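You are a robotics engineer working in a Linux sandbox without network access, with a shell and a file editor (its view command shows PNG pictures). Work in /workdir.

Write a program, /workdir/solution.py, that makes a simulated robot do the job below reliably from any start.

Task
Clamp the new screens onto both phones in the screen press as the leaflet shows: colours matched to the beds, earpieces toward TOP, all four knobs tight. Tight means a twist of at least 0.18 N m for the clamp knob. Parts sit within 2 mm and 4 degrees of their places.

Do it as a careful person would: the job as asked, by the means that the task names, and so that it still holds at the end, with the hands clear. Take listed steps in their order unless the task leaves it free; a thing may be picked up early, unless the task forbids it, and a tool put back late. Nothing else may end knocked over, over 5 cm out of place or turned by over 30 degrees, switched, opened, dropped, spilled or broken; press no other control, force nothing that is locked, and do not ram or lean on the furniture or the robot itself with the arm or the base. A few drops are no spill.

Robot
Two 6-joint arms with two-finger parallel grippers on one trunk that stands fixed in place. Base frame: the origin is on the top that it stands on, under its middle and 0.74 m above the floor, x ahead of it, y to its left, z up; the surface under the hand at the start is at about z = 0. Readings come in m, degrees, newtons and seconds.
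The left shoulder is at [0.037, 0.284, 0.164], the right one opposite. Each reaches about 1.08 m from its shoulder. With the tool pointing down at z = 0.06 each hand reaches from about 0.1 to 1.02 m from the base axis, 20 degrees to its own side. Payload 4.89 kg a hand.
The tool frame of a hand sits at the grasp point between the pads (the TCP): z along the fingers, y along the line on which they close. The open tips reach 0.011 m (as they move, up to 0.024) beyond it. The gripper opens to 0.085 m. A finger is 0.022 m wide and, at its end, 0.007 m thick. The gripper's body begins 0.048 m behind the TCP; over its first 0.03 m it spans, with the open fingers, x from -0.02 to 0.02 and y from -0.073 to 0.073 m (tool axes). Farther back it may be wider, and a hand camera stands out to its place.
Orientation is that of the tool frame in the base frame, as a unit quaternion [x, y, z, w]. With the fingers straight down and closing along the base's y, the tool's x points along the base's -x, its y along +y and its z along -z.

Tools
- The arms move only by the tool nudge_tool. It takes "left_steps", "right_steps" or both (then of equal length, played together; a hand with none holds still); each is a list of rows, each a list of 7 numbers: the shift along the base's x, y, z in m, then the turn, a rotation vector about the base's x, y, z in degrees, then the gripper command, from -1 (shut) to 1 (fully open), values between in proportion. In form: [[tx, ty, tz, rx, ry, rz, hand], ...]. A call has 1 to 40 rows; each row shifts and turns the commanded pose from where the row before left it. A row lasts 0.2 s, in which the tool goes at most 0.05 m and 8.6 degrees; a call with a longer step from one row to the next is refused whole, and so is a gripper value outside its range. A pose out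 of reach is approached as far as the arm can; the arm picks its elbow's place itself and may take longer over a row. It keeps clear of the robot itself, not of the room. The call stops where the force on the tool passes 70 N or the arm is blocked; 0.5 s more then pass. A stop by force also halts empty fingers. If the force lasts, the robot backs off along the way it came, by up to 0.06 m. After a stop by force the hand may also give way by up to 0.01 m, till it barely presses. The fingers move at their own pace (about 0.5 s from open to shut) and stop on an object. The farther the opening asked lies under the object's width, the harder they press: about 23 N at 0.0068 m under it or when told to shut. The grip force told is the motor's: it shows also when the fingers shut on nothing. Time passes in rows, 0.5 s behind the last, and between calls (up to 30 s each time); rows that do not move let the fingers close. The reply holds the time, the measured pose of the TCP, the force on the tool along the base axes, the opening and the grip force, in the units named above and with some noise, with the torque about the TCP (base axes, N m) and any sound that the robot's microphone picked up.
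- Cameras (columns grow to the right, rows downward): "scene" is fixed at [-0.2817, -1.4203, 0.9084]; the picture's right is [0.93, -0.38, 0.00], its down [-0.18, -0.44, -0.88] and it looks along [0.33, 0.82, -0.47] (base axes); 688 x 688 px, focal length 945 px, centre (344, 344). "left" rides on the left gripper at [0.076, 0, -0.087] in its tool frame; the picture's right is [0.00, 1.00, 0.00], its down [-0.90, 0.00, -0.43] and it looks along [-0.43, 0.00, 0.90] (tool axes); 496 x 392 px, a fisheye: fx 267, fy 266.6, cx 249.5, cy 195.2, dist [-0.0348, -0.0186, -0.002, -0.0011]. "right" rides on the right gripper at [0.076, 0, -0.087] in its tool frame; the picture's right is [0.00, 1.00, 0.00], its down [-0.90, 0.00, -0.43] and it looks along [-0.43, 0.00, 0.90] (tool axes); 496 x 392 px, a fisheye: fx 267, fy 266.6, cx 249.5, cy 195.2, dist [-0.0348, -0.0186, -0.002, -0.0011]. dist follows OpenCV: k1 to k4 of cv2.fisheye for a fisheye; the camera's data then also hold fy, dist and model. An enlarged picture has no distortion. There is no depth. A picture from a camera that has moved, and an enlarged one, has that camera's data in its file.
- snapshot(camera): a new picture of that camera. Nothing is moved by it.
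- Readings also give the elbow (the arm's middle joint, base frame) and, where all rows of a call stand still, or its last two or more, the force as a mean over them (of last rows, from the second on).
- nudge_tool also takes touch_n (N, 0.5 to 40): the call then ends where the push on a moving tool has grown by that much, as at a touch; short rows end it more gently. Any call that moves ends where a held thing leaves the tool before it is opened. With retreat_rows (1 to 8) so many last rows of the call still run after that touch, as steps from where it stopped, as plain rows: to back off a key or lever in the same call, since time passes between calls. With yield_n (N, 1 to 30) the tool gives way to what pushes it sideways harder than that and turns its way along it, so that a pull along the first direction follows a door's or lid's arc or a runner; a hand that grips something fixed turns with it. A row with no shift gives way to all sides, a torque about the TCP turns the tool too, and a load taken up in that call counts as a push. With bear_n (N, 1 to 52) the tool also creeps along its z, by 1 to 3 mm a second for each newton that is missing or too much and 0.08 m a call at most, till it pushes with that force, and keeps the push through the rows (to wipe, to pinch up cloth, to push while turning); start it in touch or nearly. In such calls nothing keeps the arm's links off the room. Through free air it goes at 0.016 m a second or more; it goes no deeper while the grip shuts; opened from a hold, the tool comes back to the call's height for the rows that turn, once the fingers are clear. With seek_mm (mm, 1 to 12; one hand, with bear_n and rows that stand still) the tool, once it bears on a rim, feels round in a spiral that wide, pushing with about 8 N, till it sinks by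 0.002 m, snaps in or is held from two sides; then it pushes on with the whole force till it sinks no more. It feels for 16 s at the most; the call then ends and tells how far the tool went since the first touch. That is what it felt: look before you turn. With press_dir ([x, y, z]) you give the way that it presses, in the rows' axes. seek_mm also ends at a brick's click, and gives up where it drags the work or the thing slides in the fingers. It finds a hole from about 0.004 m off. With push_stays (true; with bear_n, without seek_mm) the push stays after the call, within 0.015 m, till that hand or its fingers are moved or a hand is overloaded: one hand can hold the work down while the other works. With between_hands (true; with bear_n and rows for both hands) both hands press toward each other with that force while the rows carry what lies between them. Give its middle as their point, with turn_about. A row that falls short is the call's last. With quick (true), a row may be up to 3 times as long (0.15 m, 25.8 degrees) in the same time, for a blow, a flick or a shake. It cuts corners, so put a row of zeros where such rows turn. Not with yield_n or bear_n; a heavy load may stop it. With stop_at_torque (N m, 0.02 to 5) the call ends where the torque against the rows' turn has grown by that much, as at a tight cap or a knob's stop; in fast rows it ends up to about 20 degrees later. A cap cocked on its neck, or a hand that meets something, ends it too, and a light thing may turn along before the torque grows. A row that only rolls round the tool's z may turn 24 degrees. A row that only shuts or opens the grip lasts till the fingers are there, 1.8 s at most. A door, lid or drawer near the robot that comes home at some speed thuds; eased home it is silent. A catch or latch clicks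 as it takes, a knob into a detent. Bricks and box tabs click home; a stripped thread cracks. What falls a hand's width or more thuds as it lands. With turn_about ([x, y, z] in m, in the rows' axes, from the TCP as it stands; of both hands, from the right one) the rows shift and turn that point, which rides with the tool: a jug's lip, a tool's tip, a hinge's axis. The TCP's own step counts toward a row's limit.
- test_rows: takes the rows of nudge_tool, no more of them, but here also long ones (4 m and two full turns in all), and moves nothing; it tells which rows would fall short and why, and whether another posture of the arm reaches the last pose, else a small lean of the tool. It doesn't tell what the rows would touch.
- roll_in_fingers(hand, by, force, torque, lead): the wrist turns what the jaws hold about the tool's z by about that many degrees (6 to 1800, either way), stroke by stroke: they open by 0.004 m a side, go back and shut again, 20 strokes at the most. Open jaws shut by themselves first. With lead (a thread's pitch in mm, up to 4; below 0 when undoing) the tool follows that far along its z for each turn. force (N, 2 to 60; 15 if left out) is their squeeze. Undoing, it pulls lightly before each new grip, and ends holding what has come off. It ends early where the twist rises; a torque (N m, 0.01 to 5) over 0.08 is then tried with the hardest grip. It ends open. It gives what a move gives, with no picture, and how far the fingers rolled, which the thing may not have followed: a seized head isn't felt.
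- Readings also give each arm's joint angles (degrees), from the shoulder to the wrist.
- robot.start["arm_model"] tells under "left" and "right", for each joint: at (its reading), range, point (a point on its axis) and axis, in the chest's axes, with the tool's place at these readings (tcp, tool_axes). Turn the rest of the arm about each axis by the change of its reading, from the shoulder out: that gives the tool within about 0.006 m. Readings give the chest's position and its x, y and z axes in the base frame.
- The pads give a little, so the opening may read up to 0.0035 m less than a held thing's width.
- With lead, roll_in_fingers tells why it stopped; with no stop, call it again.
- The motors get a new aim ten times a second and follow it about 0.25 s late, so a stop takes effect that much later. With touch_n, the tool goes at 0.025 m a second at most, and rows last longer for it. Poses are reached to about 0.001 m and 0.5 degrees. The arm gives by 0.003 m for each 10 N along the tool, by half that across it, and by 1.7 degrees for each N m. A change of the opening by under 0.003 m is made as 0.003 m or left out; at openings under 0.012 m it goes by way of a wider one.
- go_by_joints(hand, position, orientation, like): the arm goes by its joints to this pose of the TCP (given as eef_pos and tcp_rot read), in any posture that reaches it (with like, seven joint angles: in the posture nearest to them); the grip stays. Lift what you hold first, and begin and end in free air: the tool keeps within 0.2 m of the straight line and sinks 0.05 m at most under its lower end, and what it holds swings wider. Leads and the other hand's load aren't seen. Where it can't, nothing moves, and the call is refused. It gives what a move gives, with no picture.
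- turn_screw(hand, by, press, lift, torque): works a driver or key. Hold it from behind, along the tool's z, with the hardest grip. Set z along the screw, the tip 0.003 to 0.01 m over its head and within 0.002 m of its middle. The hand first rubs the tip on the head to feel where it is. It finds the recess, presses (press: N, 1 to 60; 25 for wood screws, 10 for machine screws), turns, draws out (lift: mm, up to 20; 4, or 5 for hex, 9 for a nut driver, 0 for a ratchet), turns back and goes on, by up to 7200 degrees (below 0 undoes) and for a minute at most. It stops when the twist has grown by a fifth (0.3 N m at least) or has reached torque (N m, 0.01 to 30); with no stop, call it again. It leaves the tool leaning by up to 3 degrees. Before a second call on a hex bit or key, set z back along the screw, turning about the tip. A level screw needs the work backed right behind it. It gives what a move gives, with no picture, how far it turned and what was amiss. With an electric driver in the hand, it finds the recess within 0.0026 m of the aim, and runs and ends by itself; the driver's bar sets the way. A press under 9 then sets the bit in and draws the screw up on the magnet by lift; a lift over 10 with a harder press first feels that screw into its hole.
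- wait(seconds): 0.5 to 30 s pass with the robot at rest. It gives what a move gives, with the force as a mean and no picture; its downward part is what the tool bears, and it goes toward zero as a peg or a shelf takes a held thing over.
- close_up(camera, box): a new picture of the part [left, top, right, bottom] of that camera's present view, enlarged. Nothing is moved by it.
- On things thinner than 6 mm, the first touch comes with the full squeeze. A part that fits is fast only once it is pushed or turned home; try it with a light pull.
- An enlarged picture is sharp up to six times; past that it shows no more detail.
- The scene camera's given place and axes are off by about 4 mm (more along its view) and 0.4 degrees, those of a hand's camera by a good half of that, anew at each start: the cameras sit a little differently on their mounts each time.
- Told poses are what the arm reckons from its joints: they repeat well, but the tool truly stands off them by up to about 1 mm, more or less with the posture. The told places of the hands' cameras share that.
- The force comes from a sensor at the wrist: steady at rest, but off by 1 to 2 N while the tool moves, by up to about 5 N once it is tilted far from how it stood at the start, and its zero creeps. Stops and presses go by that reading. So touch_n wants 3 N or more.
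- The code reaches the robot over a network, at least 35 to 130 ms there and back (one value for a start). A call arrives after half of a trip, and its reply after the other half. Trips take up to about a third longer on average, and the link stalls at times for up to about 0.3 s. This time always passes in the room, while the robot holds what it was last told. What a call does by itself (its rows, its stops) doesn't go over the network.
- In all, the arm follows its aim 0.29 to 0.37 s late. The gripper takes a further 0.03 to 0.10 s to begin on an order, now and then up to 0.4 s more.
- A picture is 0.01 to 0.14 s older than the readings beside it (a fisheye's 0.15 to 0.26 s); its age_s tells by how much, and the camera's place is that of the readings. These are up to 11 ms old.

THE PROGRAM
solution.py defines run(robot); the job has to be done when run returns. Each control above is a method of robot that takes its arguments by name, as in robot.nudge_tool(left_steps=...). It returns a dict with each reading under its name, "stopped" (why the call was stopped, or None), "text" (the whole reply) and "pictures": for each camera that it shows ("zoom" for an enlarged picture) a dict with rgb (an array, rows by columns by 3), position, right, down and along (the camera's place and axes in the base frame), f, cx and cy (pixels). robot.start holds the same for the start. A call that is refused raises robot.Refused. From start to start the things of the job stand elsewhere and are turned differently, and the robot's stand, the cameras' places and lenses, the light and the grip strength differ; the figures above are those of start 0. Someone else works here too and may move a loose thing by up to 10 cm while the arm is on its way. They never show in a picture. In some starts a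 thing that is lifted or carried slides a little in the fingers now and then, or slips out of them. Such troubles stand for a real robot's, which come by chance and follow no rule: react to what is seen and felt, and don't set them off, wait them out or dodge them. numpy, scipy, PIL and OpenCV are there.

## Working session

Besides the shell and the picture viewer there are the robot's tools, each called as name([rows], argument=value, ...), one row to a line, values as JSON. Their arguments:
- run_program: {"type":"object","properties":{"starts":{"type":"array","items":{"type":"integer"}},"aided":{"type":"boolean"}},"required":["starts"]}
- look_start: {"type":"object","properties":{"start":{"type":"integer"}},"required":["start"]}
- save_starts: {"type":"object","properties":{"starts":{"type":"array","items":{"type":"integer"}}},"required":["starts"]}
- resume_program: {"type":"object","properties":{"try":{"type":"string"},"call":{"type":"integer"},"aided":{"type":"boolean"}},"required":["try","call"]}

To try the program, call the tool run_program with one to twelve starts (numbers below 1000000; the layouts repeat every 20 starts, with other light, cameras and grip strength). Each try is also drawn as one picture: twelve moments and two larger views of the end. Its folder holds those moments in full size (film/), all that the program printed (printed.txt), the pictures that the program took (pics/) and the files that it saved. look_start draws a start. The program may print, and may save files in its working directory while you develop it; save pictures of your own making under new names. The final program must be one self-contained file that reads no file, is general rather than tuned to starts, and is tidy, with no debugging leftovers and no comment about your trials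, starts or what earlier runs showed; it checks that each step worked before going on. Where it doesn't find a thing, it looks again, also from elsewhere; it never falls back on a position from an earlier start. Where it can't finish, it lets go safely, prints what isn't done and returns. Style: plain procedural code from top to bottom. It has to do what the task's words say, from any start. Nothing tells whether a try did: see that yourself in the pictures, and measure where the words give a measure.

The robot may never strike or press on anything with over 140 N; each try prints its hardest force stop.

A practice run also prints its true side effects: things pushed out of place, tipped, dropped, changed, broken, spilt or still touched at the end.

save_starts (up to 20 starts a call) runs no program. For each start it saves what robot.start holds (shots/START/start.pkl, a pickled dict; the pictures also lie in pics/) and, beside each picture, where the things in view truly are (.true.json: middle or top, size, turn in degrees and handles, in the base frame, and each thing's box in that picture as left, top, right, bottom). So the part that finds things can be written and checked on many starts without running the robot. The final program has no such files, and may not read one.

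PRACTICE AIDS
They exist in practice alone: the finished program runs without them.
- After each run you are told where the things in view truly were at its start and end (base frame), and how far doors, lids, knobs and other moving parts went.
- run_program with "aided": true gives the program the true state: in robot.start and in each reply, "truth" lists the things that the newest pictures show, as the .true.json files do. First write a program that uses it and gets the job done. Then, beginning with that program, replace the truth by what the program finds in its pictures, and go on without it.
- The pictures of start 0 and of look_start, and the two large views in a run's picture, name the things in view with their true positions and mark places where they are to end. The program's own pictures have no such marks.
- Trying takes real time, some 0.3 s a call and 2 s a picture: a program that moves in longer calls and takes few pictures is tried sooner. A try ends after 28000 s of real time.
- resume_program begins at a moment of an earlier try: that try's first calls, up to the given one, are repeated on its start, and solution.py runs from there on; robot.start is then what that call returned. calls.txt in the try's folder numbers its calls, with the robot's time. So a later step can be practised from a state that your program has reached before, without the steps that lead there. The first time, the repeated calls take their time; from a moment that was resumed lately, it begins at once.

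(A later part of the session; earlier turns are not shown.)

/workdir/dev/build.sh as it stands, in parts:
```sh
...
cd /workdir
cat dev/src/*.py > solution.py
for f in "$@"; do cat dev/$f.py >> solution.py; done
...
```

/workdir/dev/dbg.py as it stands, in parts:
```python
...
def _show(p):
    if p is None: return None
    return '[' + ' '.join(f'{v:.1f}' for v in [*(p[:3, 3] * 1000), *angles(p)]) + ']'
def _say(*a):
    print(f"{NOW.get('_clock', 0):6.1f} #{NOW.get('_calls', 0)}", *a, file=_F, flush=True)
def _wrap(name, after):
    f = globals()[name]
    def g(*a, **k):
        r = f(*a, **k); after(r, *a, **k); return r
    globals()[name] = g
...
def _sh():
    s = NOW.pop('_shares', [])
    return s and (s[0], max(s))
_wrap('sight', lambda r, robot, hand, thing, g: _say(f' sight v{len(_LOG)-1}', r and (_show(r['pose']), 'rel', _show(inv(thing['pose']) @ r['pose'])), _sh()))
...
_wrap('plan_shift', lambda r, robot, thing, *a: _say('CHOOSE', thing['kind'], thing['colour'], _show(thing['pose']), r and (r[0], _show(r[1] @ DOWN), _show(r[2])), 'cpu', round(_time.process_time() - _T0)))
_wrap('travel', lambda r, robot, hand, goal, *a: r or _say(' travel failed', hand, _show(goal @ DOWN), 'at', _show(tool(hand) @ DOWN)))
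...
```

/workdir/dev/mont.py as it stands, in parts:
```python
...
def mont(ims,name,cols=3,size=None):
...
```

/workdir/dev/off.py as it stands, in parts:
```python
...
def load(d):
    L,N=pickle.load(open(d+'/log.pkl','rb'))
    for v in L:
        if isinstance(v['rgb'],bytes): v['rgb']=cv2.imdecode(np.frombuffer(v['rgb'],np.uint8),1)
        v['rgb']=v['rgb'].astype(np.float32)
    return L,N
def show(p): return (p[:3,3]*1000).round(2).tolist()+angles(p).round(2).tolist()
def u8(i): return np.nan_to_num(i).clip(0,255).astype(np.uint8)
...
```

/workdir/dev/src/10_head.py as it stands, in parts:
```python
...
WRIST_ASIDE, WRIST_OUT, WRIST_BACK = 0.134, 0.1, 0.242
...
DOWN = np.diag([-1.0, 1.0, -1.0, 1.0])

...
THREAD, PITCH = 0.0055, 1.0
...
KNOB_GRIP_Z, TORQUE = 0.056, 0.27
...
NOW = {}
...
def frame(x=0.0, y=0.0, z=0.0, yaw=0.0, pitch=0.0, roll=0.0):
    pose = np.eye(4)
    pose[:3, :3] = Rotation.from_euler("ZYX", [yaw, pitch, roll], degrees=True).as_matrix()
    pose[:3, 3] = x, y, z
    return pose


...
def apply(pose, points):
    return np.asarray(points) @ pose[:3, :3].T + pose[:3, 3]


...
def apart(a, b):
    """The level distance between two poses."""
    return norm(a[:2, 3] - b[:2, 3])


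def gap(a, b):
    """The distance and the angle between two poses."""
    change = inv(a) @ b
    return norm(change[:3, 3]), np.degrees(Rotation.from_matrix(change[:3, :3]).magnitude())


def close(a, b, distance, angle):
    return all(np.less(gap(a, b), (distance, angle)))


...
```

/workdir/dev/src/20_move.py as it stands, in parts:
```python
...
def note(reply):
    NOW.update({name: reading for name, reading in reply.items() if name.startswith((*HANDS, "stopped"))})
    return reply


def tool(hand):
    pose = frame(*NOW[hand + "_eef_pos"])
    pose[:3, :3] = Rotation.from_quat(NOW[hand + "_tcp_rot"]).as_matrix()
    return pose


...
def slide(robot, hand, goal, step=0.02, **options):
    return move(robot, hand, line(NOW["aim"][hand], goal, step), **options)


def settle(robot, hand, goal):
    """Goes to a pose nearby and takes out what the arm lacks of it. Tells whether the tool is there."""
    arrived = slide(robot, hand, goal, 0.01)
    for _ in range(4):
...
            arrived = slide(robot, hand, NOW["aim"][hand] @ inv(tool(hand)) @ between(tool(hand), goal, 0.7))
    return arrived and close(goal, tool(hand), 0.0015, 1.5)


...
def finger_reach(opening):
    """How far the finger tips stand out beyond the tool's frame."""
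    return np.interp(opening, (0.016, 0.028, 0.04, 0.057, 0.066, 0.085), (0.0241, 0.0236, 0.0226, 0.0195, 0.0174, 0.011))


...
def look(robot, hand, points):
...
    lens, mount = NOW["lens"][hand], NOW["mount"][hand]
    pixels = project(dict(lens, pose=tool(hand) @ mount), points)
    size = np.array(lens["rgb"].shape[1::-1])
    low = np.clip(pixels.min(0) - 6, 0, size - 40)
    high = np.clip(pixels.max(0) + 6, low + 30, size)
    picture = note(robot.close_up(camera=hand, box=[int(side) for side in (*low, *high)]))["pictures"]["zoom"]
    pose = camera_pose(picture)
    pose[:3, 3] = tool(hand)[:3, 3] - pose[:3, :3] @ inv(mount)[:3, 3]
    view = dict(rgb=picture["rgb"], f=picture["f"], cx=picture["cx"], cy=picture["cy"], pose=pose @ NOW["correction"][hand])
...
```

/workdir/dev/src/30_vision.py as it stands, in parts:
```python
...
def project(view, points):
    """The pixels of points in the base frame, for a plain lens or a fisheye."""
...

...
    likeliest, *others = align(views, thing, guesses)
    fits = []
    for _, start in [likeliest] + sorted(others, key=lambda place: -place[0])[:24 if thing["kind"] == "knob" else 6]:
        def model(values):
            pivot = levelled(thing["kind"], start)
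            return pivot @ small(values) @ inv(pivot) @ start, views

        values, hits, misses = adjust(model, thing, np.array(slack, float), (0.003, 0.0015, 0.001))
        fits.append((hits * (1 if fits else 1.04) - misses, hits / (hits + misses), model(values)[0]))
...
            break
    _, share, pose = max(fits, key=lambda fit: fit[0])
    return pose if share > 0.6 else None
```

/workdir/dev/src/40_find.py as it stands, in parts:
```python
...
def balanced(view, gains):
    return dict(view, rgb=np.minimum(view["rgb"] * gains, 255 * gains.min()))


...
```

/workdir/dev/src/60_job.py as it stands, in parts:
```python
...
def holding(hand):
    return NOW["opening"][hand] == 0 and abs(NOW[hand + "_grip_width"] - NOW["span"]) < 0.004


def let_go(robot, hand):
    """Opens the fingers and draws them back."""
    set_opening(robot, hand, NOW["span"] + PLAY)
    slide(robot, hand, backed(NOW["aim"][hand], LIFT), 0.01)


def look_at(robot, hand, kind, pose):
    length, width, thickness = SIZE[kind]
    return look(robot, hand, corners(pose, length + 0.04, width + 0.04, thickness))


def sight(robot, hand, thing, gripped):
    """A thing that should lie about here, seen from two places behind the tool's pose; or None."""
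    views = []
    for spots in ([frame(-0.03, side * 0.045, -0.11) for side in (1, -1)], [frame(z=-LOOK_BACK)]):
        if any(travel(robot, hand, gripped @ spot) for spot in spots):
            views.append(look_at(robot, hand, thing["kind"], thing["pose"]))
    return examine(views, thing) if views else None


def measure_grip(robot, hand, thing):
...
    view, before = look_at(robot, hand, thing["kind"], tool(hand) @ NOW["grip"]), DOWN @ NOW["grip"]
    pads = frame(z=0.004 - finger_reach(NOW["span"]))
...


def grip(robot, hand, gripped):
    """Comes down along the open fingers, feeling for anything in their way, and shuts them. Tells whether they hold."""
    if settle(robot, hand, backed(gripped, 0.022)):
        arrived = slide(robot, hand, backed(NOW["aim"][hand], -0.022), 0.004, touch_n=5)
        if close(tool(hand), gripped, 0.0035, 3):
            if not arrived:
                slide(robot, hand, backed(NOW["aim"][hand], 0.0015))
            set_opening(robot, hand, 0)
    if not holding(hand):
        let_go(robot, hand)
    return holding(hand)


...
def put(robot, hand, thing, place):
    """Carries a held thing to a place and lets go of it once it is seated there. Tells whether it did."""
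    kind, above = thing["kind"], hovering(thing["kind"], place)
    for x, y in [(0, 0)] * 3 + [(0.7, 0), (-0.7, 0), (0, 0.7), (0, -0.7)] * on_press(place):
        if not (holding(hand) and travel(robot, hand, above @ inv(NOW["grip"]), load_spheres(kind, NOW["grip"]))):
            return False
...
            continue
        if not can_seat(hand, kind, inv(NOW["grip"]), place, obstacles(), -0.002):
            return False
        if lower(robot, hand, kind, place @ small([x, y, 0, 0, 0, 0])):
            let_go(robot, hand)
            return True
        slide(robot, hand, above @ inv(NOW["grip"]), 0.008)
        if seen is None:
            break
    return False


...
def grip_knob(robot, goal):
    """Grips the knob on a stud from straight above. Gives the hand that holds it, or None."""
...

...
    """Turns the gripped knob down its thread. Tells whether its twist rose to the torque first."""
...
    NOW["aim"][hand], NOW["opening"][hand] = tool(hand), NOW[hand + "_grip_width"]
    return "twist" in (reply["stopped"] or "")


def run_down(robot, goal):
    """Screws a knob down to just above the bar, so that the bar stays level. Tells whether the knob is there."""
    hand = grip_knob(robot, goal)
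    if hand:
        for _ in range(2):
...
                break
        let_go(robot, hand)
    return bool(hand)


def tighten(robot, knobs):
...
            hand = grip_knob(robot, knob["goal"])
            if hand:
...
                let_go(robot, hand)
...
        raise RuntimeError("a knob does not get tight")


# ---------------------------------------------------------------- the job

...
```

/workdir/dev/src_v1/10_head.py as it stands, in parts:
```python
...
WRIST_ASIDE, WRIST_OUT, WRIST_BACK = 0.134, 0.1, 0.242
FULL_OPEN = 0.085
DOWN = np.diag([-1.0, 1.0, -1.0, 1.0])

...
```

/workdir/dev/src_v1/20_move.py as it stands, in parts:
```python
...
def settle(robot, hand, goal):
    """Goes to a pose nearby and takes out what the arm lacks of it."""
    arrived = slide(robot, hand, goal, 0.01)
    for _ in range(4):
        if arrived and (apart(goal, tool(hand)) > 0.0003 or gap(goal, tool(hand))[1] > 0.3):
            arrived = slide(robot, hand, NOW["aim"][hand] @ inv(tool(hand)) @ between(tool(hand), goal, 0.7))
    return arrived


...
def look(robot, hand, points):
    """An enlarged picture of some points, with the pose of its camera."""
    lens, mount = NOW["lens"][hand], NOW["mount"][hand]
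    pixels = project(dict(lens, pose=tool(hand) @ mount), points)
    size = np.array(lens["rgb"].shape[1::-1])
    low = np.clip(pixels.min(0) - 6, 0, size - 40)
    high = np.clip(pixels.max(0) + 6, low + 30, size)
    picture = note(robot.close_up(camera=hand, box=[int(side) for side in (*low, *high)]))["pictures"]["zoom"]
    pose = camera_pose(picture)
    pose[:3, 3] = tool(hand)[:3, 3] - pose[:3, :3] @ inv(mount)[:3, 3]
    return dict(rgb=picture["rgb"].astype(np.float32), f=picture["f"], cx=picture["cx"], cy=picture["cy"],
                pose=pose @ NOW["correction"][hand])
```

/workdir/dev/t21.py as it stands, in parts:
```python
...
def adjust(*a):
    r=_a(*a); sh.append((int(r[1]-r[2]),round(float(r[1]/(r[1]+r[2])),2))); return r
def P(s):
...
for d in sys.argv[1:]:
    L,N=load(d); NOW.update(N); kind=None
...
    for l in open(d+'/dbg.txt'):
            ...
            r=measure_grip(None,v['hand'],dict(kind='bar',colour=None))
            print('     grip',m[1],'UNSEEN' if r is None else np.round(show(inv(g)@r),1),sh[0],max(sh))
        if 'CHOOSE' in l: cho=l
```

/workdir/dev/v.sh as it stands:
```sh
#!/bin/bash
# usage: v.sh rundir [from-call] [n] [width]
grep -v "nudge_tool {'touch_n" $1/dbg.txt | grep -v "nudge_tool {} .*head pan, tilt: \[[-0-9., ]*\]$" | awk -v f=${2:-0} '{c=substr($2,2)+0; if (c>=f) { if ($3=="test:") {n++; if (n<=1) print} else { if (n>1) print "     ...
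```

View /workdir/pics/barm.png

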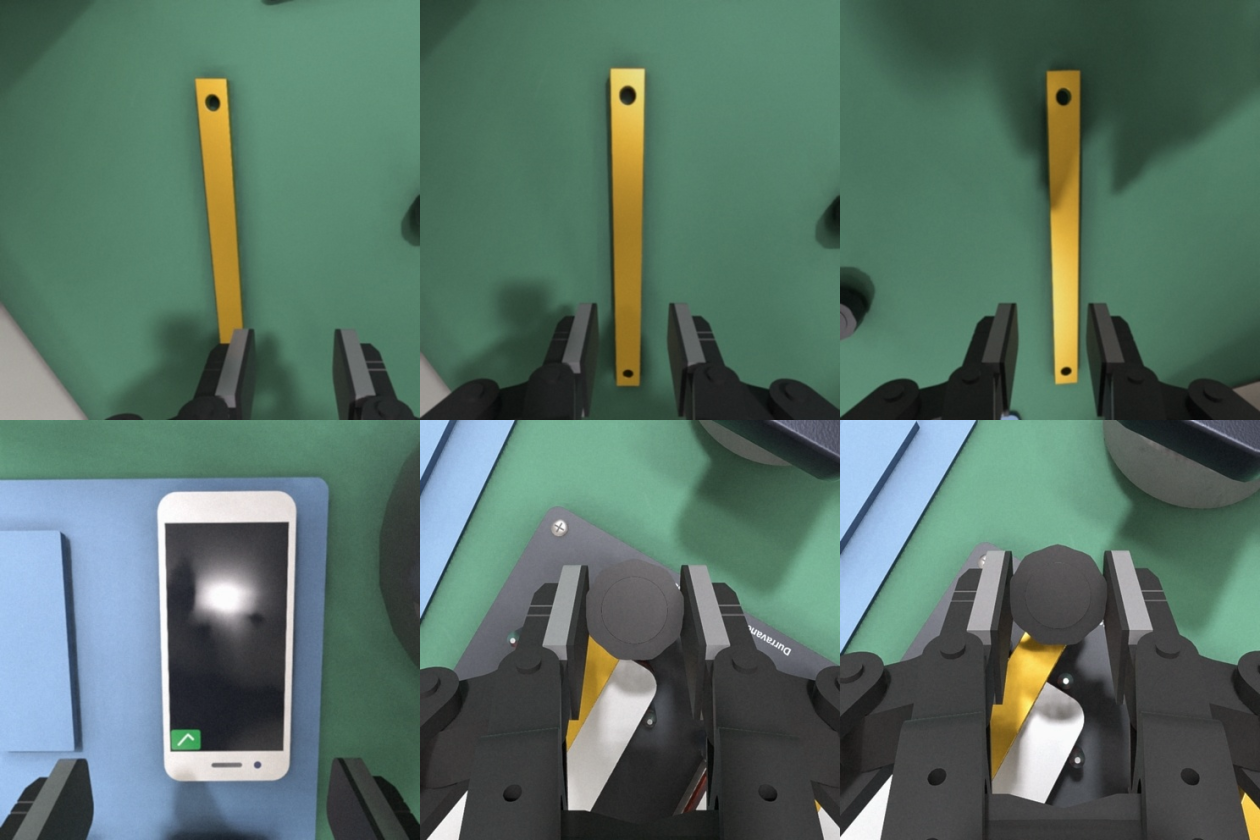

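```bash
cd /workdir && python3 - <<'EOF'
def sub(p,*pairs):
    p='dev/src/'+p; s=open(p).read()
    for a,b in zip(pairs[::2],pairs[1::2]):
        assert s.count(a)==1,(p,a,s.count(a))
        s=s.replace(a,b)
    open(p,'w').write(s)
sub('20_move.py','''        if arrived and (apart(goal, tool(hand)) > 0.0003 or gap(goal, tool(hand))[1] > 0.3):
''','''        if arrived and not (apart(goal, tool(hand)) < 0.0003 and close(goal, tool(hand), 0.0008, 0.3)):
''','''    return balanced(view, NOW["gains"][hand])
''','''    last_row = max(int(project(view, apply(tool(hand), PALM_EDGE))[1]), 100)
    return balanced(dict(view, rgb=view["rgb"][:last_row]), NOW["gains"][hand])
''','''"""An enlarged picture of some points, with the pose of its camera."""''','''"""An enlarged picture of some points, without the gripper's body and with the pose of its camera."""''')
sub('10_head.py','FULL_OPEN = 0.085\n','FULL_OPEN, PALM_EDGE = 0.085, (0.008, 0, -0.048)\n')
sub('30_vision.py','''def measure(views, thing, guesses, slack):
    """A thing's pose, from guesses of which the first is the likeliest; None if the pictures don't show it."""
''','''def measure(views, thing, guesses, slack, enough=1.0):
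    """A thing's pose; None if the pictures don't show it. The first guess is the likeliest: it stands
    if more than the share enough of its outline is found."""
''','''        fits.append((hits * (1 if fits else 1.04) - misses, hits / (hits + misses), model(values)[0]))
''','''        fits.append((hits * (1 if fits else 1.04) - misses, hits / (hits + misses), model(values)[0]))
        if fits[0][1] > enough:
            break
''')
s=open('dev/src/60_job.py').read()
old=s[s.index('def measure_grip('):s.index('def grip(')]
old2=s[s.index('def roll('):s.index('# ---------------------------------------------------------------- the job')]
sub('60_job.py','frame(0, side * 0.04, -0.11)','frame(-0.03, side * 0.045, -0.11)',old,'''def measure_grip(robot, hand, thing):
    """A held thing's pose in the tool's frame, where it may have slid, tipped or turned; None if it isn't seen."""
    view, before = look_at(robot, hand, thing["kind"], tool(hand) @ NOW["grip"]), DOWN @ NOW["grip"]
    pads = frame(z=0.004 - finger_reach(NOW["span"]))
    turns, tips = (0, -3, 3, -6, 6) if thing["kind"] == "bar" else (0,), sorted(range(-40, 41, 4), key=abs)
    guesses = [pads @ frame(z=-sunk, yaw=turn, pitch=tip) @ inv(pads) @ before
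               for sunk, turn, tip in product((0, 0.003, 0.006, 0.01, -0.003), turns, tips)]
    pose = measure([dict(view, pose=DOWN @ inv(tool(hand)) @ view["pose"])], thing, guesses, (5, 1, 2, 1, 3, 2), 0.85)
    return None if pose is None else DOWN @ pose


''','''        if not (measure_grip(robot, hand, thing) and holding(hand)):
            continue
''','''        before, seen = NOW["grip"], measure_grip(robot, hand, thing)
        NOW["grip"] = before if seen is None else seen
        if not (close(before, NOW["grip"], 0.004, 4) and holding(hand)):
            continue
''','''        slide(robot, hand, above @ inv(NOW["grip"]), 0.008)
    return False
''','''        slide(robot, hand, above @ inv(NOW["grip"]), 0.008)
        if seen is None:
            break
    return False
''',old2,'''def roll(robot, hand, angle, squeeze, torque):
    """Turns the gripped knob down its thread. Tells whether its twist rose to the torque first."""
    reply = note(robot.roll_in_fingers(hand=hand, by=angle, force=squeeze, torque=torque, lead=PITCH))
    NOW["aim"][hand], NOW["opening"][hand] = tool(hand), NOW[hand + "_grip_width"]
    return "twist" in (reply["stopped"] or "")


def run_down(robot, goal):
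    """Screws a knob down to just above the bar, so that the bar stays level. Tells whether the knob is there."""
    hand = grip_knob(robot, goal)
    if hand:
        for _ in range(2):
            if roll(robot, hand, 900, 15, 0.08):
                break
        let_go(robot, hand)
    return bool(hand)


def tighten(robot, knobs):
    """Goes round the knobs, up to half a turn each, till each has stood the full twist in three rounds."""
    firm = [0] * len(knobs)
    for _, (number, knob) in product(range(20), enumerate(knobs)):
        if firm[number] < 3:
            hand = grip_knob(robot, knob["goal"])
            if hand:
                firm[number] += roll(robot, hand, 180, 60, TORQUE)
                let_go(robot, hand)
    if min(firm) < 3:
        raise RuntimeError("a knob does not get tight")


''')
s=open('dev/dbg.py').read()
old=s[s.index('_mg = measure_grip'):s.index("_wrap('plan_shift'")]
s=s.replace(old,'''_wrap('measure_grip', lambda r, *a: _say(f' grip v{len(_LOG)-1}', 'UNSEEN' if r is None else _show(inv(NOW['grip']) @ r), _sh()))
''')
open('dev/dbg.py','w').write(s)
s=open('dev/t21.py').read()
s=s.replace("L,N=load(d); NOW.update(N); kind=None","L,N=load(d); NOW.update(N); kind=None\n    for v in L: v['rgb']=v['rgb'][:max(int(project(v,apply(v['tool'],PALM_EDGE))[1]),100)]")
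s=s.replace("r,'UNSEEN' if g is NOW['grip'] else np.round(show(inv(g)@NOW['grip']),1)","'UNSEEN' if r is None else np.round(show(inv(g)@r),1)").replace("round(r[1]/(r[1]+r[2]),2)","round(float(r[1]/(r[1]+r[2])),2)")
open('dev/t21.py','w').write(s)
EOF
dev/build.sh dbg; python3 dev/t21.py runs/022_start132 runs/022_start123 | cut -c1-110 | awk 'NR<4 || (NR>15 && NR<24) || NR>31'
```

```text
1395 solution.py
2.220446049250313e-16
84 [255.4 525.8   9.4 118.4  -0.3  -0. ] (210, 0.84) (210, 0.84)
     grip 85 [ 0.7 -0.  -0.2  0.5  2.  -0. ] (101, 0.96) (101, 0.96)
     grip 107 [-0.4  0.1 -1.6  0.   0.  -0. ] (101, 0.95) (101, 0.95)
109 [ 218.5   81.    46.8 -180.     0.1   -0. ] (150, 0.74) (154, 0.75)
111 [ 219.6 -469.3    9.4    9.    -0.4    0. ] (214, 0.85) (214, 0.85)
     grip 112 [ -1.3  -0.4  -2.8   2.8 -10.2  -0. ] (-54, 0.32) (124, 0.9)
     grip 113 UNSEEN (-49, 0.33) (-2, 0.49)
     grip 114 [ -0.8  -2.4  -0.9   7.4 -27.4  -0.2] (-57, 0.3) (48, 0.66)
120 [219.7 -11.9  46.9  14.3   0.6  -0. ] (196, 0.82) (198, 0.82)
     grip 121 [-0.2  0.3 -1.1 -0.2 -0.5 -0. ] (139, 0.98) (139, 0.98)
137 [217.9 -10.8  45.5   0.   -0.6  -0. ] (186, 0.8) (186, 0.8)
     grip 138 [-0.2  0.2  0.5 -0.8 -0.8 -0.1] (93, 0.93) (93, 0.93)
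140 [217.4 -11.4  45.5   0.1  -0.9  -0. ] (124, 0.7) (126, 0.7)
142 [217.9 -11.8  46.8   0.2  -0.8  -0. ] (108, 0.68) (124, 0.7)
77 [483.4 368.1  10.5  71.8   0.7   0. ] (164, 0.77) (202, 0.83)
79 [491.1 365.    9.6  73.3  -0.3  -0. ] (222, 0.86) (222, 0.86)
     grip 80 [-0.1 -0.4 -1.4  0.1  0.7  0. ] (120, 0.89) (120, 0.89)
82 [268.8  31.4  46.5   0.1  -0.8  -0. ] (154, 0.75) (164, 0.77)
84 [ 282.8 -462.5    9.6   93.4   -0.4   -0. ] (224, 0.86) (224, 0.86)
     grip 85 [ 0.3 -0.   0.6 -0.1  2.1 -0. ] (95, 0.94) (95, 0.94)
87 [ 267.1  -61.3   46.5 -179.8    0.5    0. ] (132, 0.71) (162, 0.76)
89 [ 267.4  -61.2   46.2 -179.8   -0.2    0. ] (164, 0.77) (170, 0.78)
     grip 90 [ 0.6 -0.  -0.6  0.1 -0.2 -0. ] (138, 0.95) (138, 0.95)
92 [268.2 -60.9  45.9 179.6   0.    0. ] (192, 0.81) (198, 0.82)
94 [267.9 -61.   45.7 179.6   0.1   0. ] (186, 0.8) (188, 0.81)
96 [267.6 -60.7  46.4 179.8   0.6   0. ] (174, 0.78) (174, 0.78)
     grip 97 [ 0.9 -0.   0.3 -0.2  1.   0. ] (91, 0.93) (91, 0.93)
99 [ 267.2  -60.9   46.3 -179.7    0.6    0. ] (134, 0.72) (136, 0.72)
101 [ 267.2  -61.2   47.1 -179.5    0.9   -0. ] (158, 0.76) (158, 0.76)
     grip 102 [-0.3  0.1 -1.7 -0.1 -1.  -0.1] (132, 0.93) (132, 0.93)
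104 [ 267.4  -60.6   46.4 -179.9    0.4   -0. ] (174, 0.78) (174, 0.78)
```

run_program(starts=[140,143,150,153,159])

```text
start 140: the program ran to its end; ended at 1323 s after 798 calls; force stops 0; side effects: none; picture: runs/025_start140/film.png
truly, at the start (base frame, m): white phone body middle [0.212, 0.332, 0.015], turned -94.0 degrees; white phone screen middle [0.219, 0.42, 0.012], turned -94.0 degrees; rubber pad middle [0.368, 0.321, 0.013], turned -94.0 degrees; pressure plate middle [0.374, 0.409, 0.014], turned -94.0 degrees; clamp bar middle [0.396, 0.247, 0.005], turned 91.0 degrees; black phone body middle [0.272, -0.048, 0.015], turned -89.0 degrees; black phone screen middle [0.273, -0.136, 0.012], turned -89.0 degrees; rubber pad middle [0.428, -0.047, 0.013], turned -89.0 degrees; pressure plate middle [0.429, -0.135, 0.014], turned -89.0 degrees; clamp bar middle [0.385, -0.395, 0.005], turned -95.0 degrees; clamp knob middle [0.276, 0.567, 0.01], turned 129.0 degrees; clamp knob middle [0.431, 0.551, 0.01], turned 156.0 degrees; clamp knob middle [0.422, -0.258, 0.01], turned -114.0 degrees; clamp knob middle [0.358, -0.316, 0.01], turned -109.0 degrees; press leaflet middle [0.63, 0.08, 0.133], turned -91.0 degrees; ribbed screen rest middle [0.35, -0.092, 0.006], turned -89.0 degrees
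truly, at the end (base frame, m): white phone body middle [0.368, 0.18, 0.02], turned -90.0 degrees; white phone screen middle [0.368, 0.181, 0.025], turned -90.0 degrees; rubber pad middle [0.368, 0.181, 0.028], turned -90.0 degrees; pressure plate middle [0.368, 0.181, 0.033], turned -90.0 degrees; clamp bar middle [0.396, 0.247, 0.005], turned 91.0 degrees; black phone body middle [0.368, 0.089, 0.02], turned -90.0 degrees; black phone screen middle [0.368, 0.088, 0.025], turned -90.0 degrees; rubber pad middle [0.369, 0.089, 0.028], turned -90.0 degrees; pressure plate middle [0.368, 0.089, 0.033], turned -90.0 degrees; clamp bar middle [0.385, -0.395, 0.005], turned -95.0 degrees; clamp knob middle [0.276, 0.567, 0.01], turned 129.0 degrees; clamp knob middle [0.431, 0.551, 0.01], turned 156.0 degrees; clamp knob middle [0.422, -0.258, 0.01], turned -114.0 degrees; clamp knob middle [0.358, -0.316, 0.01], turned -109.0 degrees; press leaflet middle [0.63, 0.08, 0.133], turned -91.0 degrees; ribbed screen rest middle [0.35, -0.092, 0.006], turned -89.0 degrees
Not done: a bar could not be brought to its place. The knobs are not tight. Still to be put in place: bar, knob.

start 143: the program ran to its end; ended at 2221 s after 892 calls; force stops 0; side effects: none; picture: runs/025_start143/film.png
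truly, at the start (base frame, m): white phone body middle [0.177, 0.155, 0.015], turned -98.0 degrees; white phone screen middle [0.19, 0.242, 0.012], turned -98.0 degrees; rubber pad middle [0.332, 0.133, 0.013], turned -98.0 degrees; pressure plate middle [0.344, 0.22, 0.014], turned -98.0 degrees; clamp bar middle [0.484, 0.367, 0.005], turned -18.0 degrees; black phone body middle [0.096, -0.172, 0.015], turned -100.0 degrees; black phone screen middle [0.08, -0.258, 0.012], turned -100.0 degrees; rubber pad middle [0.25, -0.2, 0.013], turned -100.0 degrees; pressure plate middle [0.234, -0.287, 0.014], turned -100.0 degrees; clamp bar middle [0.283, -0.462, 0.005], turned 3.0 degrees; clamp knob middle [0.354, 0.379, 0.01], turned 54.0 degrees; clamp knob middle [0.285, 0.494, 0.01], turned -151.0 degrees; clamp knob middle [0.224, -0.421, 0.01], turned -172.0 degrees; clamp knob middle [0.386, -0.359, 0.01], turned -64.0 degrees; press leaflet middle [0.545, 0.001, 0.133], turned -91.0 degrees; red phone middle [0.296, -0.73, 0.029], turned -90.0 degrees
truly, at the end (base frame, m): white phone body middle [0.268, 0.031, 0.02], turned -90.0 degrees; white phone screen middle [0.268, 0.031, 0.025], turned -90.0 degrees; rubber pad middle [0.268, 0.031, 0.028], turned -90.0 degrees; pressure plate middle [0.268, 0.031, 0.033], turned -90.0 degrees; clamp bar middle [0.269, 0.031, 0.041], turned -90.0 degrees; black phone body middle [0.268, -0.061, 0.02], turned -90.0 degrees; black phone screen middle [0.268, -0.061, 0.025], turned -90.0 degrees; rubber pad middle [0.268, -0.061, 0.028], turned -90.0 degrees; pressure plate middle [0.268, -0.061, 0.033], turned -90.0 degrees; clamp bar middle [0.269, -0.061, 0.041], turned 89.0 degrees; clamp knob middle [0.184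, 0.031, 0.057], turned 6.0 degrees; clamp knob middle [0.352, -0.061, 0.057], turned 160.0 degrees; clamp knob middle [0.184, -0.061, 0.057], turned 145.0 degrees; clamp knob middle [0.352, 0.031, 0.057], turned -101.0 degrees; press leaflet middle [0.545, 0.001, 0.133], turned -91.0 degrees; ribbed screen rest middle [0.26, 0.188, 0.006], turned -98.0 degrees
Both screens are clamped and all four knobs are tight.

start 150: the program ran to its end; ended at 2213 s after 901 calls; force stops 0; side effects: none; picture: runs/025_start150/film.png
truly, at the start (base frame, m): white phone body middle [0.266, 0.304, 0.015], turned -91.0 degrees; white phone screen middle [0.267, 0.392, 0.012], turned -91.0 degrees; rubber pad middle [0.422, 0.302, 0.013], turned -91.0 degrees; pressure plate middle [0.423, 0.39, 0.014], turned -91.0 degrees; clamp bar middle [0.157, 0.544, 0.005], turned 119.0 degrees; black phone body middle [0.212, -0.035, 0.015], turned -106.0 degrees; black phone screen middle [0.188, -0.12, 0.012], turned -106.0 degrees; rubber pad middle [0.362, -0.078, 0.013], turned -106.0 degrees; pressure plate middle [0.338, -0.162, 0.014], turned -106.0 degrees; clamp bar middle [0.518, -0.29, 0.005], turned -166.0 degrees; clamp knob middle [0.283, 0.534, 0.01], turned -88.0 degrees; clamp knob middle [0.495, 0.539, 0.01], turned 61.0 degrees; clamp knob middle [0.323, -0.367, 0.01], turned 168.0 degrees; clamp knob middle [0.367, -0.298, 0.01], turned -134.0 degrees; press leaflet middle [0.62, 0.168, 0.133], turned -88.0 degrees; ribbed screen rest middle [0.275, -0.099, 0.006], turned -106.0 degrees
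truly, at the end (base frame, m): white phone body middle [0.368, 0.181, 0.02], turned -90.0 degrees; white phone screen middle [0.368, 0.181, 0.025], turned -90.0 degrees; rubber pad middle [0.368, 0.181, 0.028], turned -90.0 degrees; pressure plate middle [0.368, 0.181, 0.033], turned -90.0 degrees; clamp bar middle [0.369, 0.181, 0.041], turned 90.0 degrees; black phone body middle [0.368, 0.089, 0.02], turned -90.0 degrees; black phone screen middle [0.368, 0.089, 0.025], turned -90.0 degrees; rubber pad middle [0.368, 0.089, 0.028], turned -90.0 degrees; pressure plate middle [0.368, 0.089, 0.033], turned -90.0 degrees; clamp bar middle [0.368, 0.089, 0.041], turned -90.0 degrees; clamp knob middle [0.284, 0.181, 0.057], turned -129.0 degrees; clamp knob middle [0.452, 0.181, 0.057], turned 15.0 degrees; clamp knob middle [0.452, 0.089, 0.057], turned 131.0 degrees; clamp knob middle [0.284, 0.089, 0.057], turned 151.0 degrees; ribbed screen rest middle [0.275, -0.099, 0.006], turned -106.0 degrees; press leaflet middle [0.62, 0.168, 0.133], turned -88.0 degrees
Both screens are clamped and all four knobs are tight.

start 153: the program ran to its end; ended at 2137 s after 903 calls; force stops 0; side effects: none; picture: runs/025_start153/film.png
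truly, at the start (base frame, m): white phone body middle [0.292, 0.321, 0.015], turned -92.0 degrees; white phone screen middle [0.295, 0.409, 0.012], turned -92.0 degrees; rubber pad middle [0.447, 0.315, 0.013], turned -92.0 degrees; pressure plate middle [0.451, 0.403, 0.014], turned -92.0 degrees; clamp bar middle [0.585, 0.513, 0.005], turned -155.0 degrees; black phone body middle [0.161, -0.03, 0.015], turned -90.0 degrees; black phone screen middle [0.161, -0.118, 0.012], turned -90.0 degrees; rubber pad middle [0.317, -0.031, 0.013], turned -90.0 degrees; pressure plate middle [0.317, -0.119, 0.014], turned -90.0 degrees; clamp bar middle [0.532, -0.244, 0.005], turned 68.0 degrees; clamp knob middle [0.319, 0.559, 0.01], turned 2.0 degrees; clamp knob middle [0.368, -0.249, 0.01], turned -16.0 degrees; clamp knob middle [0.275, -0.237, 0.01], turned 171.0 degrees; press leaflet middle [0.638, 0.138, 0.133], turned -89.0 degrees; ribbed screen rest middle [0.371, 0.362, 0.006], turned -92.0 degrees; ribbed screen rest middle [0.239, -0.075, 0.006], turned -90.0 degrees
truly, at the end (base frame, m): white phone body middle [0.368, 0.181, 0.02], turned -90.0 degrees; white phone screen middle [0.368, 0.181, 0.025], turned -90.0 degrees; rubber pad middle [0.368, 0.18, 0.028], turned -90.0 degrees; pressure plate middle [0.368, 0.181, 0.033], turned -90.0 degrees; clamp bar middle [0.368, 0.181, 0.041], turned -90.0 degrees; black phone body middle [0.368, 0.089, 0.02], turned -90.0 degrees; black phone screen middle [0.368, 0.089, 0.025], turned -90.0 degrees; rubber pad middle [0.368, 0.089, 0.028], turned -90.0 degrees; pressure plate middle [0.368, 0.089, 0.033], turned -90.0 degrees; clamp bar middle [0.369, 0.089, 0.041], turned 90.0 degrees; clamp knob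 middle [0.284, 0.181, 0.057], turned 80.0 degrees; clamp knob middle [0.452, 0.181, 0.057], turned -23.0 degrees; clamp knob middle [0.452, 0.089, 0.057], turned -61.0 degrees; clamp knob middle [0.284, 0.089, 0.057], turned 132.0 degrees; press leaflet middle [0.638, 0.138, 0.133], turned -89.0 degrees; ribbed screen rest middle [0.239, -0.075, 0.006], turned -90.0 degrees
Both screens are clamped and all four knobs are tight.

start 159: the program ran to its end; ended at 2352 s after 993 calls; force stops 0; side effects: none; picture: runs/025_start159/film.png
truly, at the start (base frame, m): white phone body middle [0.281, 0.122, 0.015], turned -95.0 degrees; white phone screen middle [0.289, 0.21, 0.012], turned -95.0 degrees; rubber pad middle [0.436, 0.109, 0.013], turned -95.0 degrees; pressure plate middle [0.444, 0.196, 0.014], turned -95.0 degrees; clamp bar middle [0.445, 0.377, 0.005], turned 169.0 degrees; black phone body middle [0.226, -0.283, 0.015], turned -77.0 degrees; black phone screen middle [0.246, -0.369, 0.012], turned -77.0 degrees; rubber pad middle [0.378, -0.248, 0.013], turned -77.0 degrees; pressure plate middle [0.398, -0.334, 0.014], turned -77.0 degrees; clamp bar middle [0.471, -0.538, 0.005], turned -174.0 degrees; clamp knob middle [0.343, 0.448, 0.01], turned -61.0 degrees; clamp knob middle [0.136, 0.309, 0.01], turned -124.0 degrees; clamp knob middle [0.55, -0.446, 0.01], turned -98.0 degrees; clamp knob middle [0.307, -0.528, 0.01], turned -29.0 degrees; press leaflet middle [0.636, -0.085, 0.133], turned -90.0 degrees; ribbed screen rest middle [0.362, 0.159, 0.006], turned -95.0 degrees
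truly, at the end (base frame, m): white phone body middle [0.368, -0.019, 0.02], turned -90.0 degrees; white phone screen middle [0.368, -0.02, 0.025], turned -90.0 degrees; rubber pad middle [0.368, -0.019, 0.028], turned -90.0 degrees; pressure plate middle [0.368, -0.019, 0.033], turned -90.0 degrees; clamp bar middle [0.368, -0.02, 0.041], turned 90.0 degrees; black phone body middle [0.368, -0.111, 0.02], turned -90.0 degrees; black phone screen middle [0.368, -0.111, 0.025], turned -90.0 degrees; rubber pad middle [0.368, -0.111, 0.028], turned -90.0 degrees; pressure plate middle [0.368, -0.111, 0.033], turned -90.0 degrees; clamp bar middle [0.369, -0.11, 0.041], turned -90.0 degrees; clamp knob middle [0.452, -0.111, 0.057], turned -106.0 degrees; clamp knob middle [0.284, -0.019, 0.057], turned 170.0 degrees; clamp knob middle [0.452, -0.019, 0.057], turned -137.0 degrees; clamp knob middle [0.284, -0.111, 0.057], turned -143.0 degrees; ribbed screen rest middle [0.362, 0.159, 0.006], turned -95.0 degrees; press leaflet middle [0.636, -0.085, 0.133], turned -90.0 degrees
Both screens are clamped and all four knobs are tight.
```

```bash
cd /workdir && cat > dev/s.sh <<'EOF'
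#!/bin/bash
# one line per attempt; only those that are not plain successes unless $2 is set
dev/v.sh $1 0 4000 400 | grep -v "roll_in\|test:\|tests$\|DONE\|ROOM\|CALIB" | awk '{$1="";print}' | sed -e 's/ cpu.*//' -e "s/('\[[^]]*\]', 'rel', /(/" -e 's/ ((\([0-9-]*\), \([0-9.]*\)), (\([0-9-]*\), \([0-9.]*\)))/ s\2,\4/' -e 's/LOOSE \(v[0-9]*\).*/SURVEY \1/' | awk '/CHOOSE/{printf "\n%s %s %s %s |", $1,$3,$4,$11; next} /pick True/{next} {$1=""; printf "%s", $0}' | sed -e 's/sight v/S/g; s/grip v/G/g; s/lower/L/g; s/True //g' -e 's/travel failed [a-z]* \[[^]]*\] at \[[^]]*\]/tf/g' -e 's/nudge_tool {} \[[^]]*\] [0-9.]* \[[^]]*\] stopped in row [0-9]* ([a-z]* hand): the held thing left the tool; the commanded pose is now the measured one |/LEFT-TOOL/g' -e "s/[(']//g; s/)//g; s/ None / /" > /tmp/s.txt
if [ -n "$2" ]; then cut -c1-${3:-420} /tmp/s.txt; else awk '/False|FAILED|UNSEEN|NEAR|S[0-9]* None|S[0-9]* s|failed|LEFT|G[0-9]* .*G[0-9]* |s0\.[0-6][0-9]*,0\.[0-6]|stopped/' /tmp/s.txt | cut -c1-${3:-420}; fi
echo; echo "attempts $(grep -c '^#' /tmp/s.txt); rolls: $(grep roll_in $1/dbg.txt | grep -v "900" | sed -e 's/.*fingers rolled: \([0-9]*\)\.[0-9]* | strokes: \([0-9]*\) | *\(stop\)*.*/\1\3/' | tr '\n' ' ')"
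EOF
chmod +x dev/s.sh; for d in runs/025_*; do echo == $d; dev/s.sh $d; done
```

```text
== runs/025_start140
#193 screen white right, | S45 [-1.2 3.7 -2.2 -0.0 -0.3 0.3] s0.9,0.91 G46 [0.3 0.9 0.8 -0.1 -13.4 2.5] s0.38,0.81 G47 [0.0 -0.1 0.1 0.2 -0.0 1.0] s0.82,0.83 L False [0.6 0.3 8.2] 0.43 G48 [-0.0 -0.0 0.0 -0.0 0.1 0.2] s0.82,0.82 L [0.2 0.2 2.4] 0.46 S50 [-0.3 -0.2 -0.4 0.4 -0.2 0.2] s0.81,0.81
#242 screen black right, | S52 [-0.2 -2.3 -3.3 0.6 -0.3 -0.2] s0.96,0.96 G53 [0.4 -0.9 0.7 -0.0 -0.3 0.1] s0.69,0.78 L False [ 0.3 -0. 7.4] 0.27 G54 [0.2 -0.0 -0.1 0.1 -0.3 0.8] s0.77,0.85 L False [-0. 0.1 7.5] 0.2 G55 [-0.2 0.0 0.4 0.0 0.3 0.0] s0.65,0.78 L [ 0.2 -0. 0.9] 0.34 S57 [-0.2 0.4 -1.1 0.0 -0.3 -0.2] s0.9,0.9
#445 bar left, | S79 None s1.0,1.0 NEAR v83 4 bar [392.8 243.9 10.0 0.0 0.0 0.0] -> [395.7 247.0 9.5 0.8 -0.1 -0.0] 7 s0.93,0.94
#467 bar left, | S85 None s1.0,1.0 NEAR v89 4 bar [395.7 247.0 9.5 0.8 -0.1 -0.0] -> [395.9 246.9 9.6 0.8 -0.0 0.0] 7 s0.89,0.9
#489 bar left, | S91 None s1.0,1.0 NEAR v95 4 bar [395.9 246.9 9.6 0.8 -0.0 0.0] -> [395.7 247.0 9.8 0.8 0.0 -0.0] 7 s0.94,0.97
#511 bar left, | S97 None s1.0,1.0 NEAR v101 4 bar [395.7 247.0 9.8 0.8 0.0 -0.0] -> [395.8 246.9 9.6 0.8 -0.1 0.0] 7 s0.93,0.93
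#533 bar left, | S103 None s1.0,1.0 NEAR v107 4 bar [395.8 246.9 9.6 0.8 -0.1 0.0] -> [395.7 246.9 9.2 0.8 -0.1 -0.0] 7 s0.94,0.94
#555 bar left, | S109 None s1.0,1.0 NEAR v113 4 bar [395.7 246.9 9.2 0.8 -0.1 -0.0] -> [395.7 246.9 9.3 0.8 -0.1 -0.0] 7 s0.95,0.97
#577 bar left, | S115 None s1.0,1.0 NEAR v119 4 bar [395.7 246.9 9.3 0.8 -0.1 -0.0] -> [395.9 246.8 9.5 0.8 -0.0 -0.0] 7 s0.93,0.94
#599 bar left, | S121 None s1.0,1.0 NEAR v125 4 bar [395.9 246.8 9.5 0.8 -0.0 -0.0] -> [395.8 246.9 9.8 0.8 -0.1 -0.0] 7 s0.94,0.94
#621 bar left, | S127 None s1.0,1.0 NEAR v131 4 bar [395.8 246.9 9.8 0.8 -0.1 -0.0] -> [395.8 246.8 9.5 0.7 -0.0 -0.0] 7 s0.98,0.98
#643 bar left, | S133 None s1.0,1.0 NEAR v137 4 bar [395.8 246.8 9.5 0.7 -0.0 -0.0] -> [395.8 246.9 9.6 0.7 -0.1 -0.0] 7 s0.95,0.96
#665 bar left, | S139 None s1.0,1.0 tf NEAR v143 4 bar [395.8 246.9 9.6 0.7 -0.1 -0.0] -> [395.8 247.0 9.8 0.7 0.0 -0.0] 7 s0.96,0.96
#689 bar left, | S145 None s1.0,1.0 NEAR v149 4 bar [395.8 247.0 9.8 0.7 0.0 -0.0] -> [395.8 246.9 9.8 0.7 -0.0 -0.0] 7 s0.97,0.97
#711 bar left, | S151 None s1.0,1.0 NEAR v155 4 bar [395.8 246.9 9.8 0.7 -0.0 -0.0] -> [395.8 246.9 9.3 0.8 -0.0 -0.0] 7 s0.93,0.96
#733 bar left, | S157 None s1.0,1.0 NEAR v161 4 bar [395.8 246.9 9.3 0.8 -0.0 -0.0] -> [395.9 246.9 9.9 0.7 -0.2 -0.0] 7 s0.94,0.95
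#755 bar left, | S163 None s1.0,1.0 NEAR v167 4 bar [395.9 246.9 9.9 0.7 -0.2 -0.0] -> [395.8 247.0 9.9 0.7 0.0 -0.0] 7 s0.96,0.97
#777 bar left, | S169 None s1.0,1.0 NEAR v173 4 bar [395.8 247.0 9.9 0.7 0.0 -0.0] -> [395.8 247.0 9.7 0.8 0.0 -0.0] 7 s0.94,0.94 END tests 246

attempts 24; rolls: 
== runs/025_start143
#277 pad left, | S55 [3.7 -0.5 -1.6 -0.1 0.2 0.1] s1.0,1.0 G56 [0.4 -0.9 0.5 -0.1 0.0 -0.6] s0.96,0.96 L False [ 0.3 -0.3 6.3] 0.22 G57 [0.0 0.1 0.0 -0.1 0.0 -0.3] s0.95,0.95 L [-0.1 0.1 1.4] 0.21 S59 None s0.97,0.98 NEAR v63 4 pad [268.5 31.1 30.7 180.0 0.0 0.0] -> [269.2 31.6 30.1 -0.1 -0.3 -0.1] 7 s0.55,0.62

attempts 14; rolls: 180 180 180 180 180 180 180 180 30stop 25stop 25stop 25stop 27stop 0stop 0stop 0stop 0stop 7stop 7stop 7stop 
== runs/025_start150
#400 bar left, | S75 [-2.7 -2.0 0.6 0.8 0.3 0.0] s0.83,0.83 G76 [-0.3 0.3 -0.8 -0.7 -5.7 -0.3] s0.95,0.95 G77 [-0.9 0.0 0.4 0.1 -1.3 0.1] s0.95,0.95 L [ 0.3 0. -1. ] 0.3 S79 [0.9 -0.0 -0.7 -0.0 -0.3 -0.0] s0.81,0.81

attempts 14; rolls: 180 180 180 180 180 180 180 180 36stop 9stop 80stop 16stop 0stop 0stop 27stop 0stop 0stop 0stop 180 1stop 48stop 
== runs/025_start153
#126 body white right, | S35 [2.2 0.8 3.3 -2.1 -0.4 -0.1] s1.0,1.0 G36 [-0.5 0.7 0.3 0.1 0.2 0.6] s0.95,0.95 L False [ 0.2 0.5 16.8] 0.21 G37 [-0.0 -0.0 0.0 -0.1 -0.1 0.1] s0.96,0.96 L False [ 0.2 0.4 17.6] 0.38 G38 [-0.0 0.0 0.0 0.1 0.1 0.1] s0.97,0.97 L [0.1 0.3 0.2] 0.41 S40 [-0.0 0.2 -0.2 -0.2 -0.1 -0.1] s0.99,0.99
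#182 body black right, | S42 [-3.7 0.4 3.5 -0.4 -0.1 0.2] s0.95,0.97 G43 [0.2 -0.1 -0.1 0.1 -0.1 -0.3] s0.96,0.96 L False [ 0.2 -0.3 16.8] 0.4 G44 [-0.0 0.0 0.0 -0.1 0.0 -0.3] s0.97,0.97 L [ 0.2 0.2 -0.2] 0.25 S46 [0.2 0.1 -0.4 -0.1 -0.3 -0.1] s0.95,0.95
#515 knob left, | S88 [1.5 -0.7 6.5 0.0 0.0 0.0] s0.57,0.96 G89 [-0.1 -0.5 -0.4 -0.7 -12.4 7.3] s0.84,0.86 G90 [0.0 -0.0 -0.2 -0.1 0.8 -0.7] s0.89,0.89 nudge_tool {bear_n: 8, seek_mm: 4, press_dir: [0, 0, -1]} [0.2952, 0.1869, 0.0823] 0.0275 [1.1, -0.8, -1.0] stopped in row 8 left hand: it sank and bears again, or is held from two sides; the commanded pose is now the measured one | L [ 1.8 0.6 -0.5] 0.65

attempts 14; rolls: 180 180 180 180 180 180 180 180 180 51stop 41stop 16stop 0stop 8stop 0stop 20stop 0stop 0stop 8stop 20stop 
== runs/025_start159
#154 body black left, | S40 [-2.8 -0.5 2.4 1.1 -0.0 -0.1] s0.99,0.99 LEFT-TOOL tf PUT FAILED False [291.1 -219.0 64.6 8.2 -0.1 -0.6] NEAR v44 4 body [291.1 -219.0 64.6 8.2 -0.1 -0.6] -> 98 s0.39,0.6 SURVEY v60
#355 pad left, | S77 [-0.5 -4.3 -2.0 -1.0 0.2 0.3] s1.0,1.0 G78 [0.5 -0.9 1.3 -0.0 -0.3 -0.7] s0.78,0.86 L False [-0.6 -0.1 5.7] 0.33 G79 [-0.0 0.1 -0.1 -0.0 0.0 -0.7] s0.74,0.9 L [-0.7 0.2 0.9] 0.34 S81 [0.6 0.2 -0.3 -0.2 -0.2 -0.4] s1.0,1.0
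#581 knob right, | tf S107 None s0.42,0.46 tf NEAR v111 4 knob [137.8 312.9 14.0 0.0 0.0 0.0] -> [141.1 221.6 20.3 0.0 0.0 0.0] 25 s0.22,0.67

attempts 16; rolls: 180 180 180 180 180 180 180 180 78stop 31stop 180 51stop 0stop 0stop 0stop 0stop 0stop 8stop 0stop 0stop 0stop 
```

```bash
cd /workdir && cat > dev/t20.py <<'EOF'
exec(open('/workdir/dev/off.py').read())
ims=[]
for d,idx in (('140',(78,79)),('143',(59,61)),('159',(41,42,43,44,108,109,110,111))):
    L,N=load('runs/025_start'+d)
    for i in idx:
        ims.append(u8(L[i]['rgb']))
mont(ims,'barm',4,370)
EOF
python3 dev/t20.py; dev/v.sh runs/025_start159 170 12 250 | cut -c1-250
```

```text
 290.6 #171  pick True 0.0572
 292.6 #173     nudge_tool {} [0.2911, -0.2189, 0.0757] 0.0 [0.0, -0.2, 0.0] stopped in row 7 (left hand): the held thing left the tool; the commanded pose is now the measured one | 
 292.6 #173  travel failed left [368.1 -110.1 96.1 -0.1 0.1 0.4] at [291.1 -218.9 75.7 8.0 0.0 -0.1]
 292.6 #173  PUT FAILED False [291.1 -219.0 64.6 8.2 -0.1 -0.6]
 315.4 #186 NEAR v44 4 body [291.1 -219.0 64.6 8.2 -0.1 -0.6] -> None 98 ((-296, 0.39), (280, 0.6))
 442.7 #242 LOOSE v60 pad(0.435,0.105,v9.3) plate(0.444,0.197,v7.8) knob(0.138,0.313,v7.0) pad(0.376,-0.242,v6.1) screen(0.288,0.208,v5.3) knob(0.345,0.449,v5.0) plate(0.400,-0.333,v4.3) bar(0.442,0.374,v3.3) knob(0.551,-0.448,v3.0) knob(0.307,-0.525
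 449.8 #245 CHOOSE body black [261.0 -246.3 16.0 12.0 0.0 0.0] ('right', '[-0.0 -0.0 10.0 0.0 0.0 0.0]', '[367.7 -110.5 24.5 0.1 0.0 0.0]') cpu 115
 458.2 #251  sight v62 ('[258.8 -245.2 19.6 10.3 -3.7 -13.9]', 'rel', '[-1.9 1.5 3.6 -1.7 -3.7 -13.9]') ((474, 0.84), (648, 0.96))
 476.6 #262  pick True 0.0572
 480.8 #265  grip v63 [-0.1 -0.4 0.0 0.1 -0.2 -0.9] ((296, 0.92), (296, 0.92))
 492.1 #271  lower True [0.2 0.  0.3] 0.09
 500.8 #279  sight v65 ('[368.1 -110.3 24.3 0.1 -0.1 0.1]', 'rel', '[0.4 0.1 -0.3 -0.0 -0.1 0.1]') ((620, 0.94), (622, 0.94))
```

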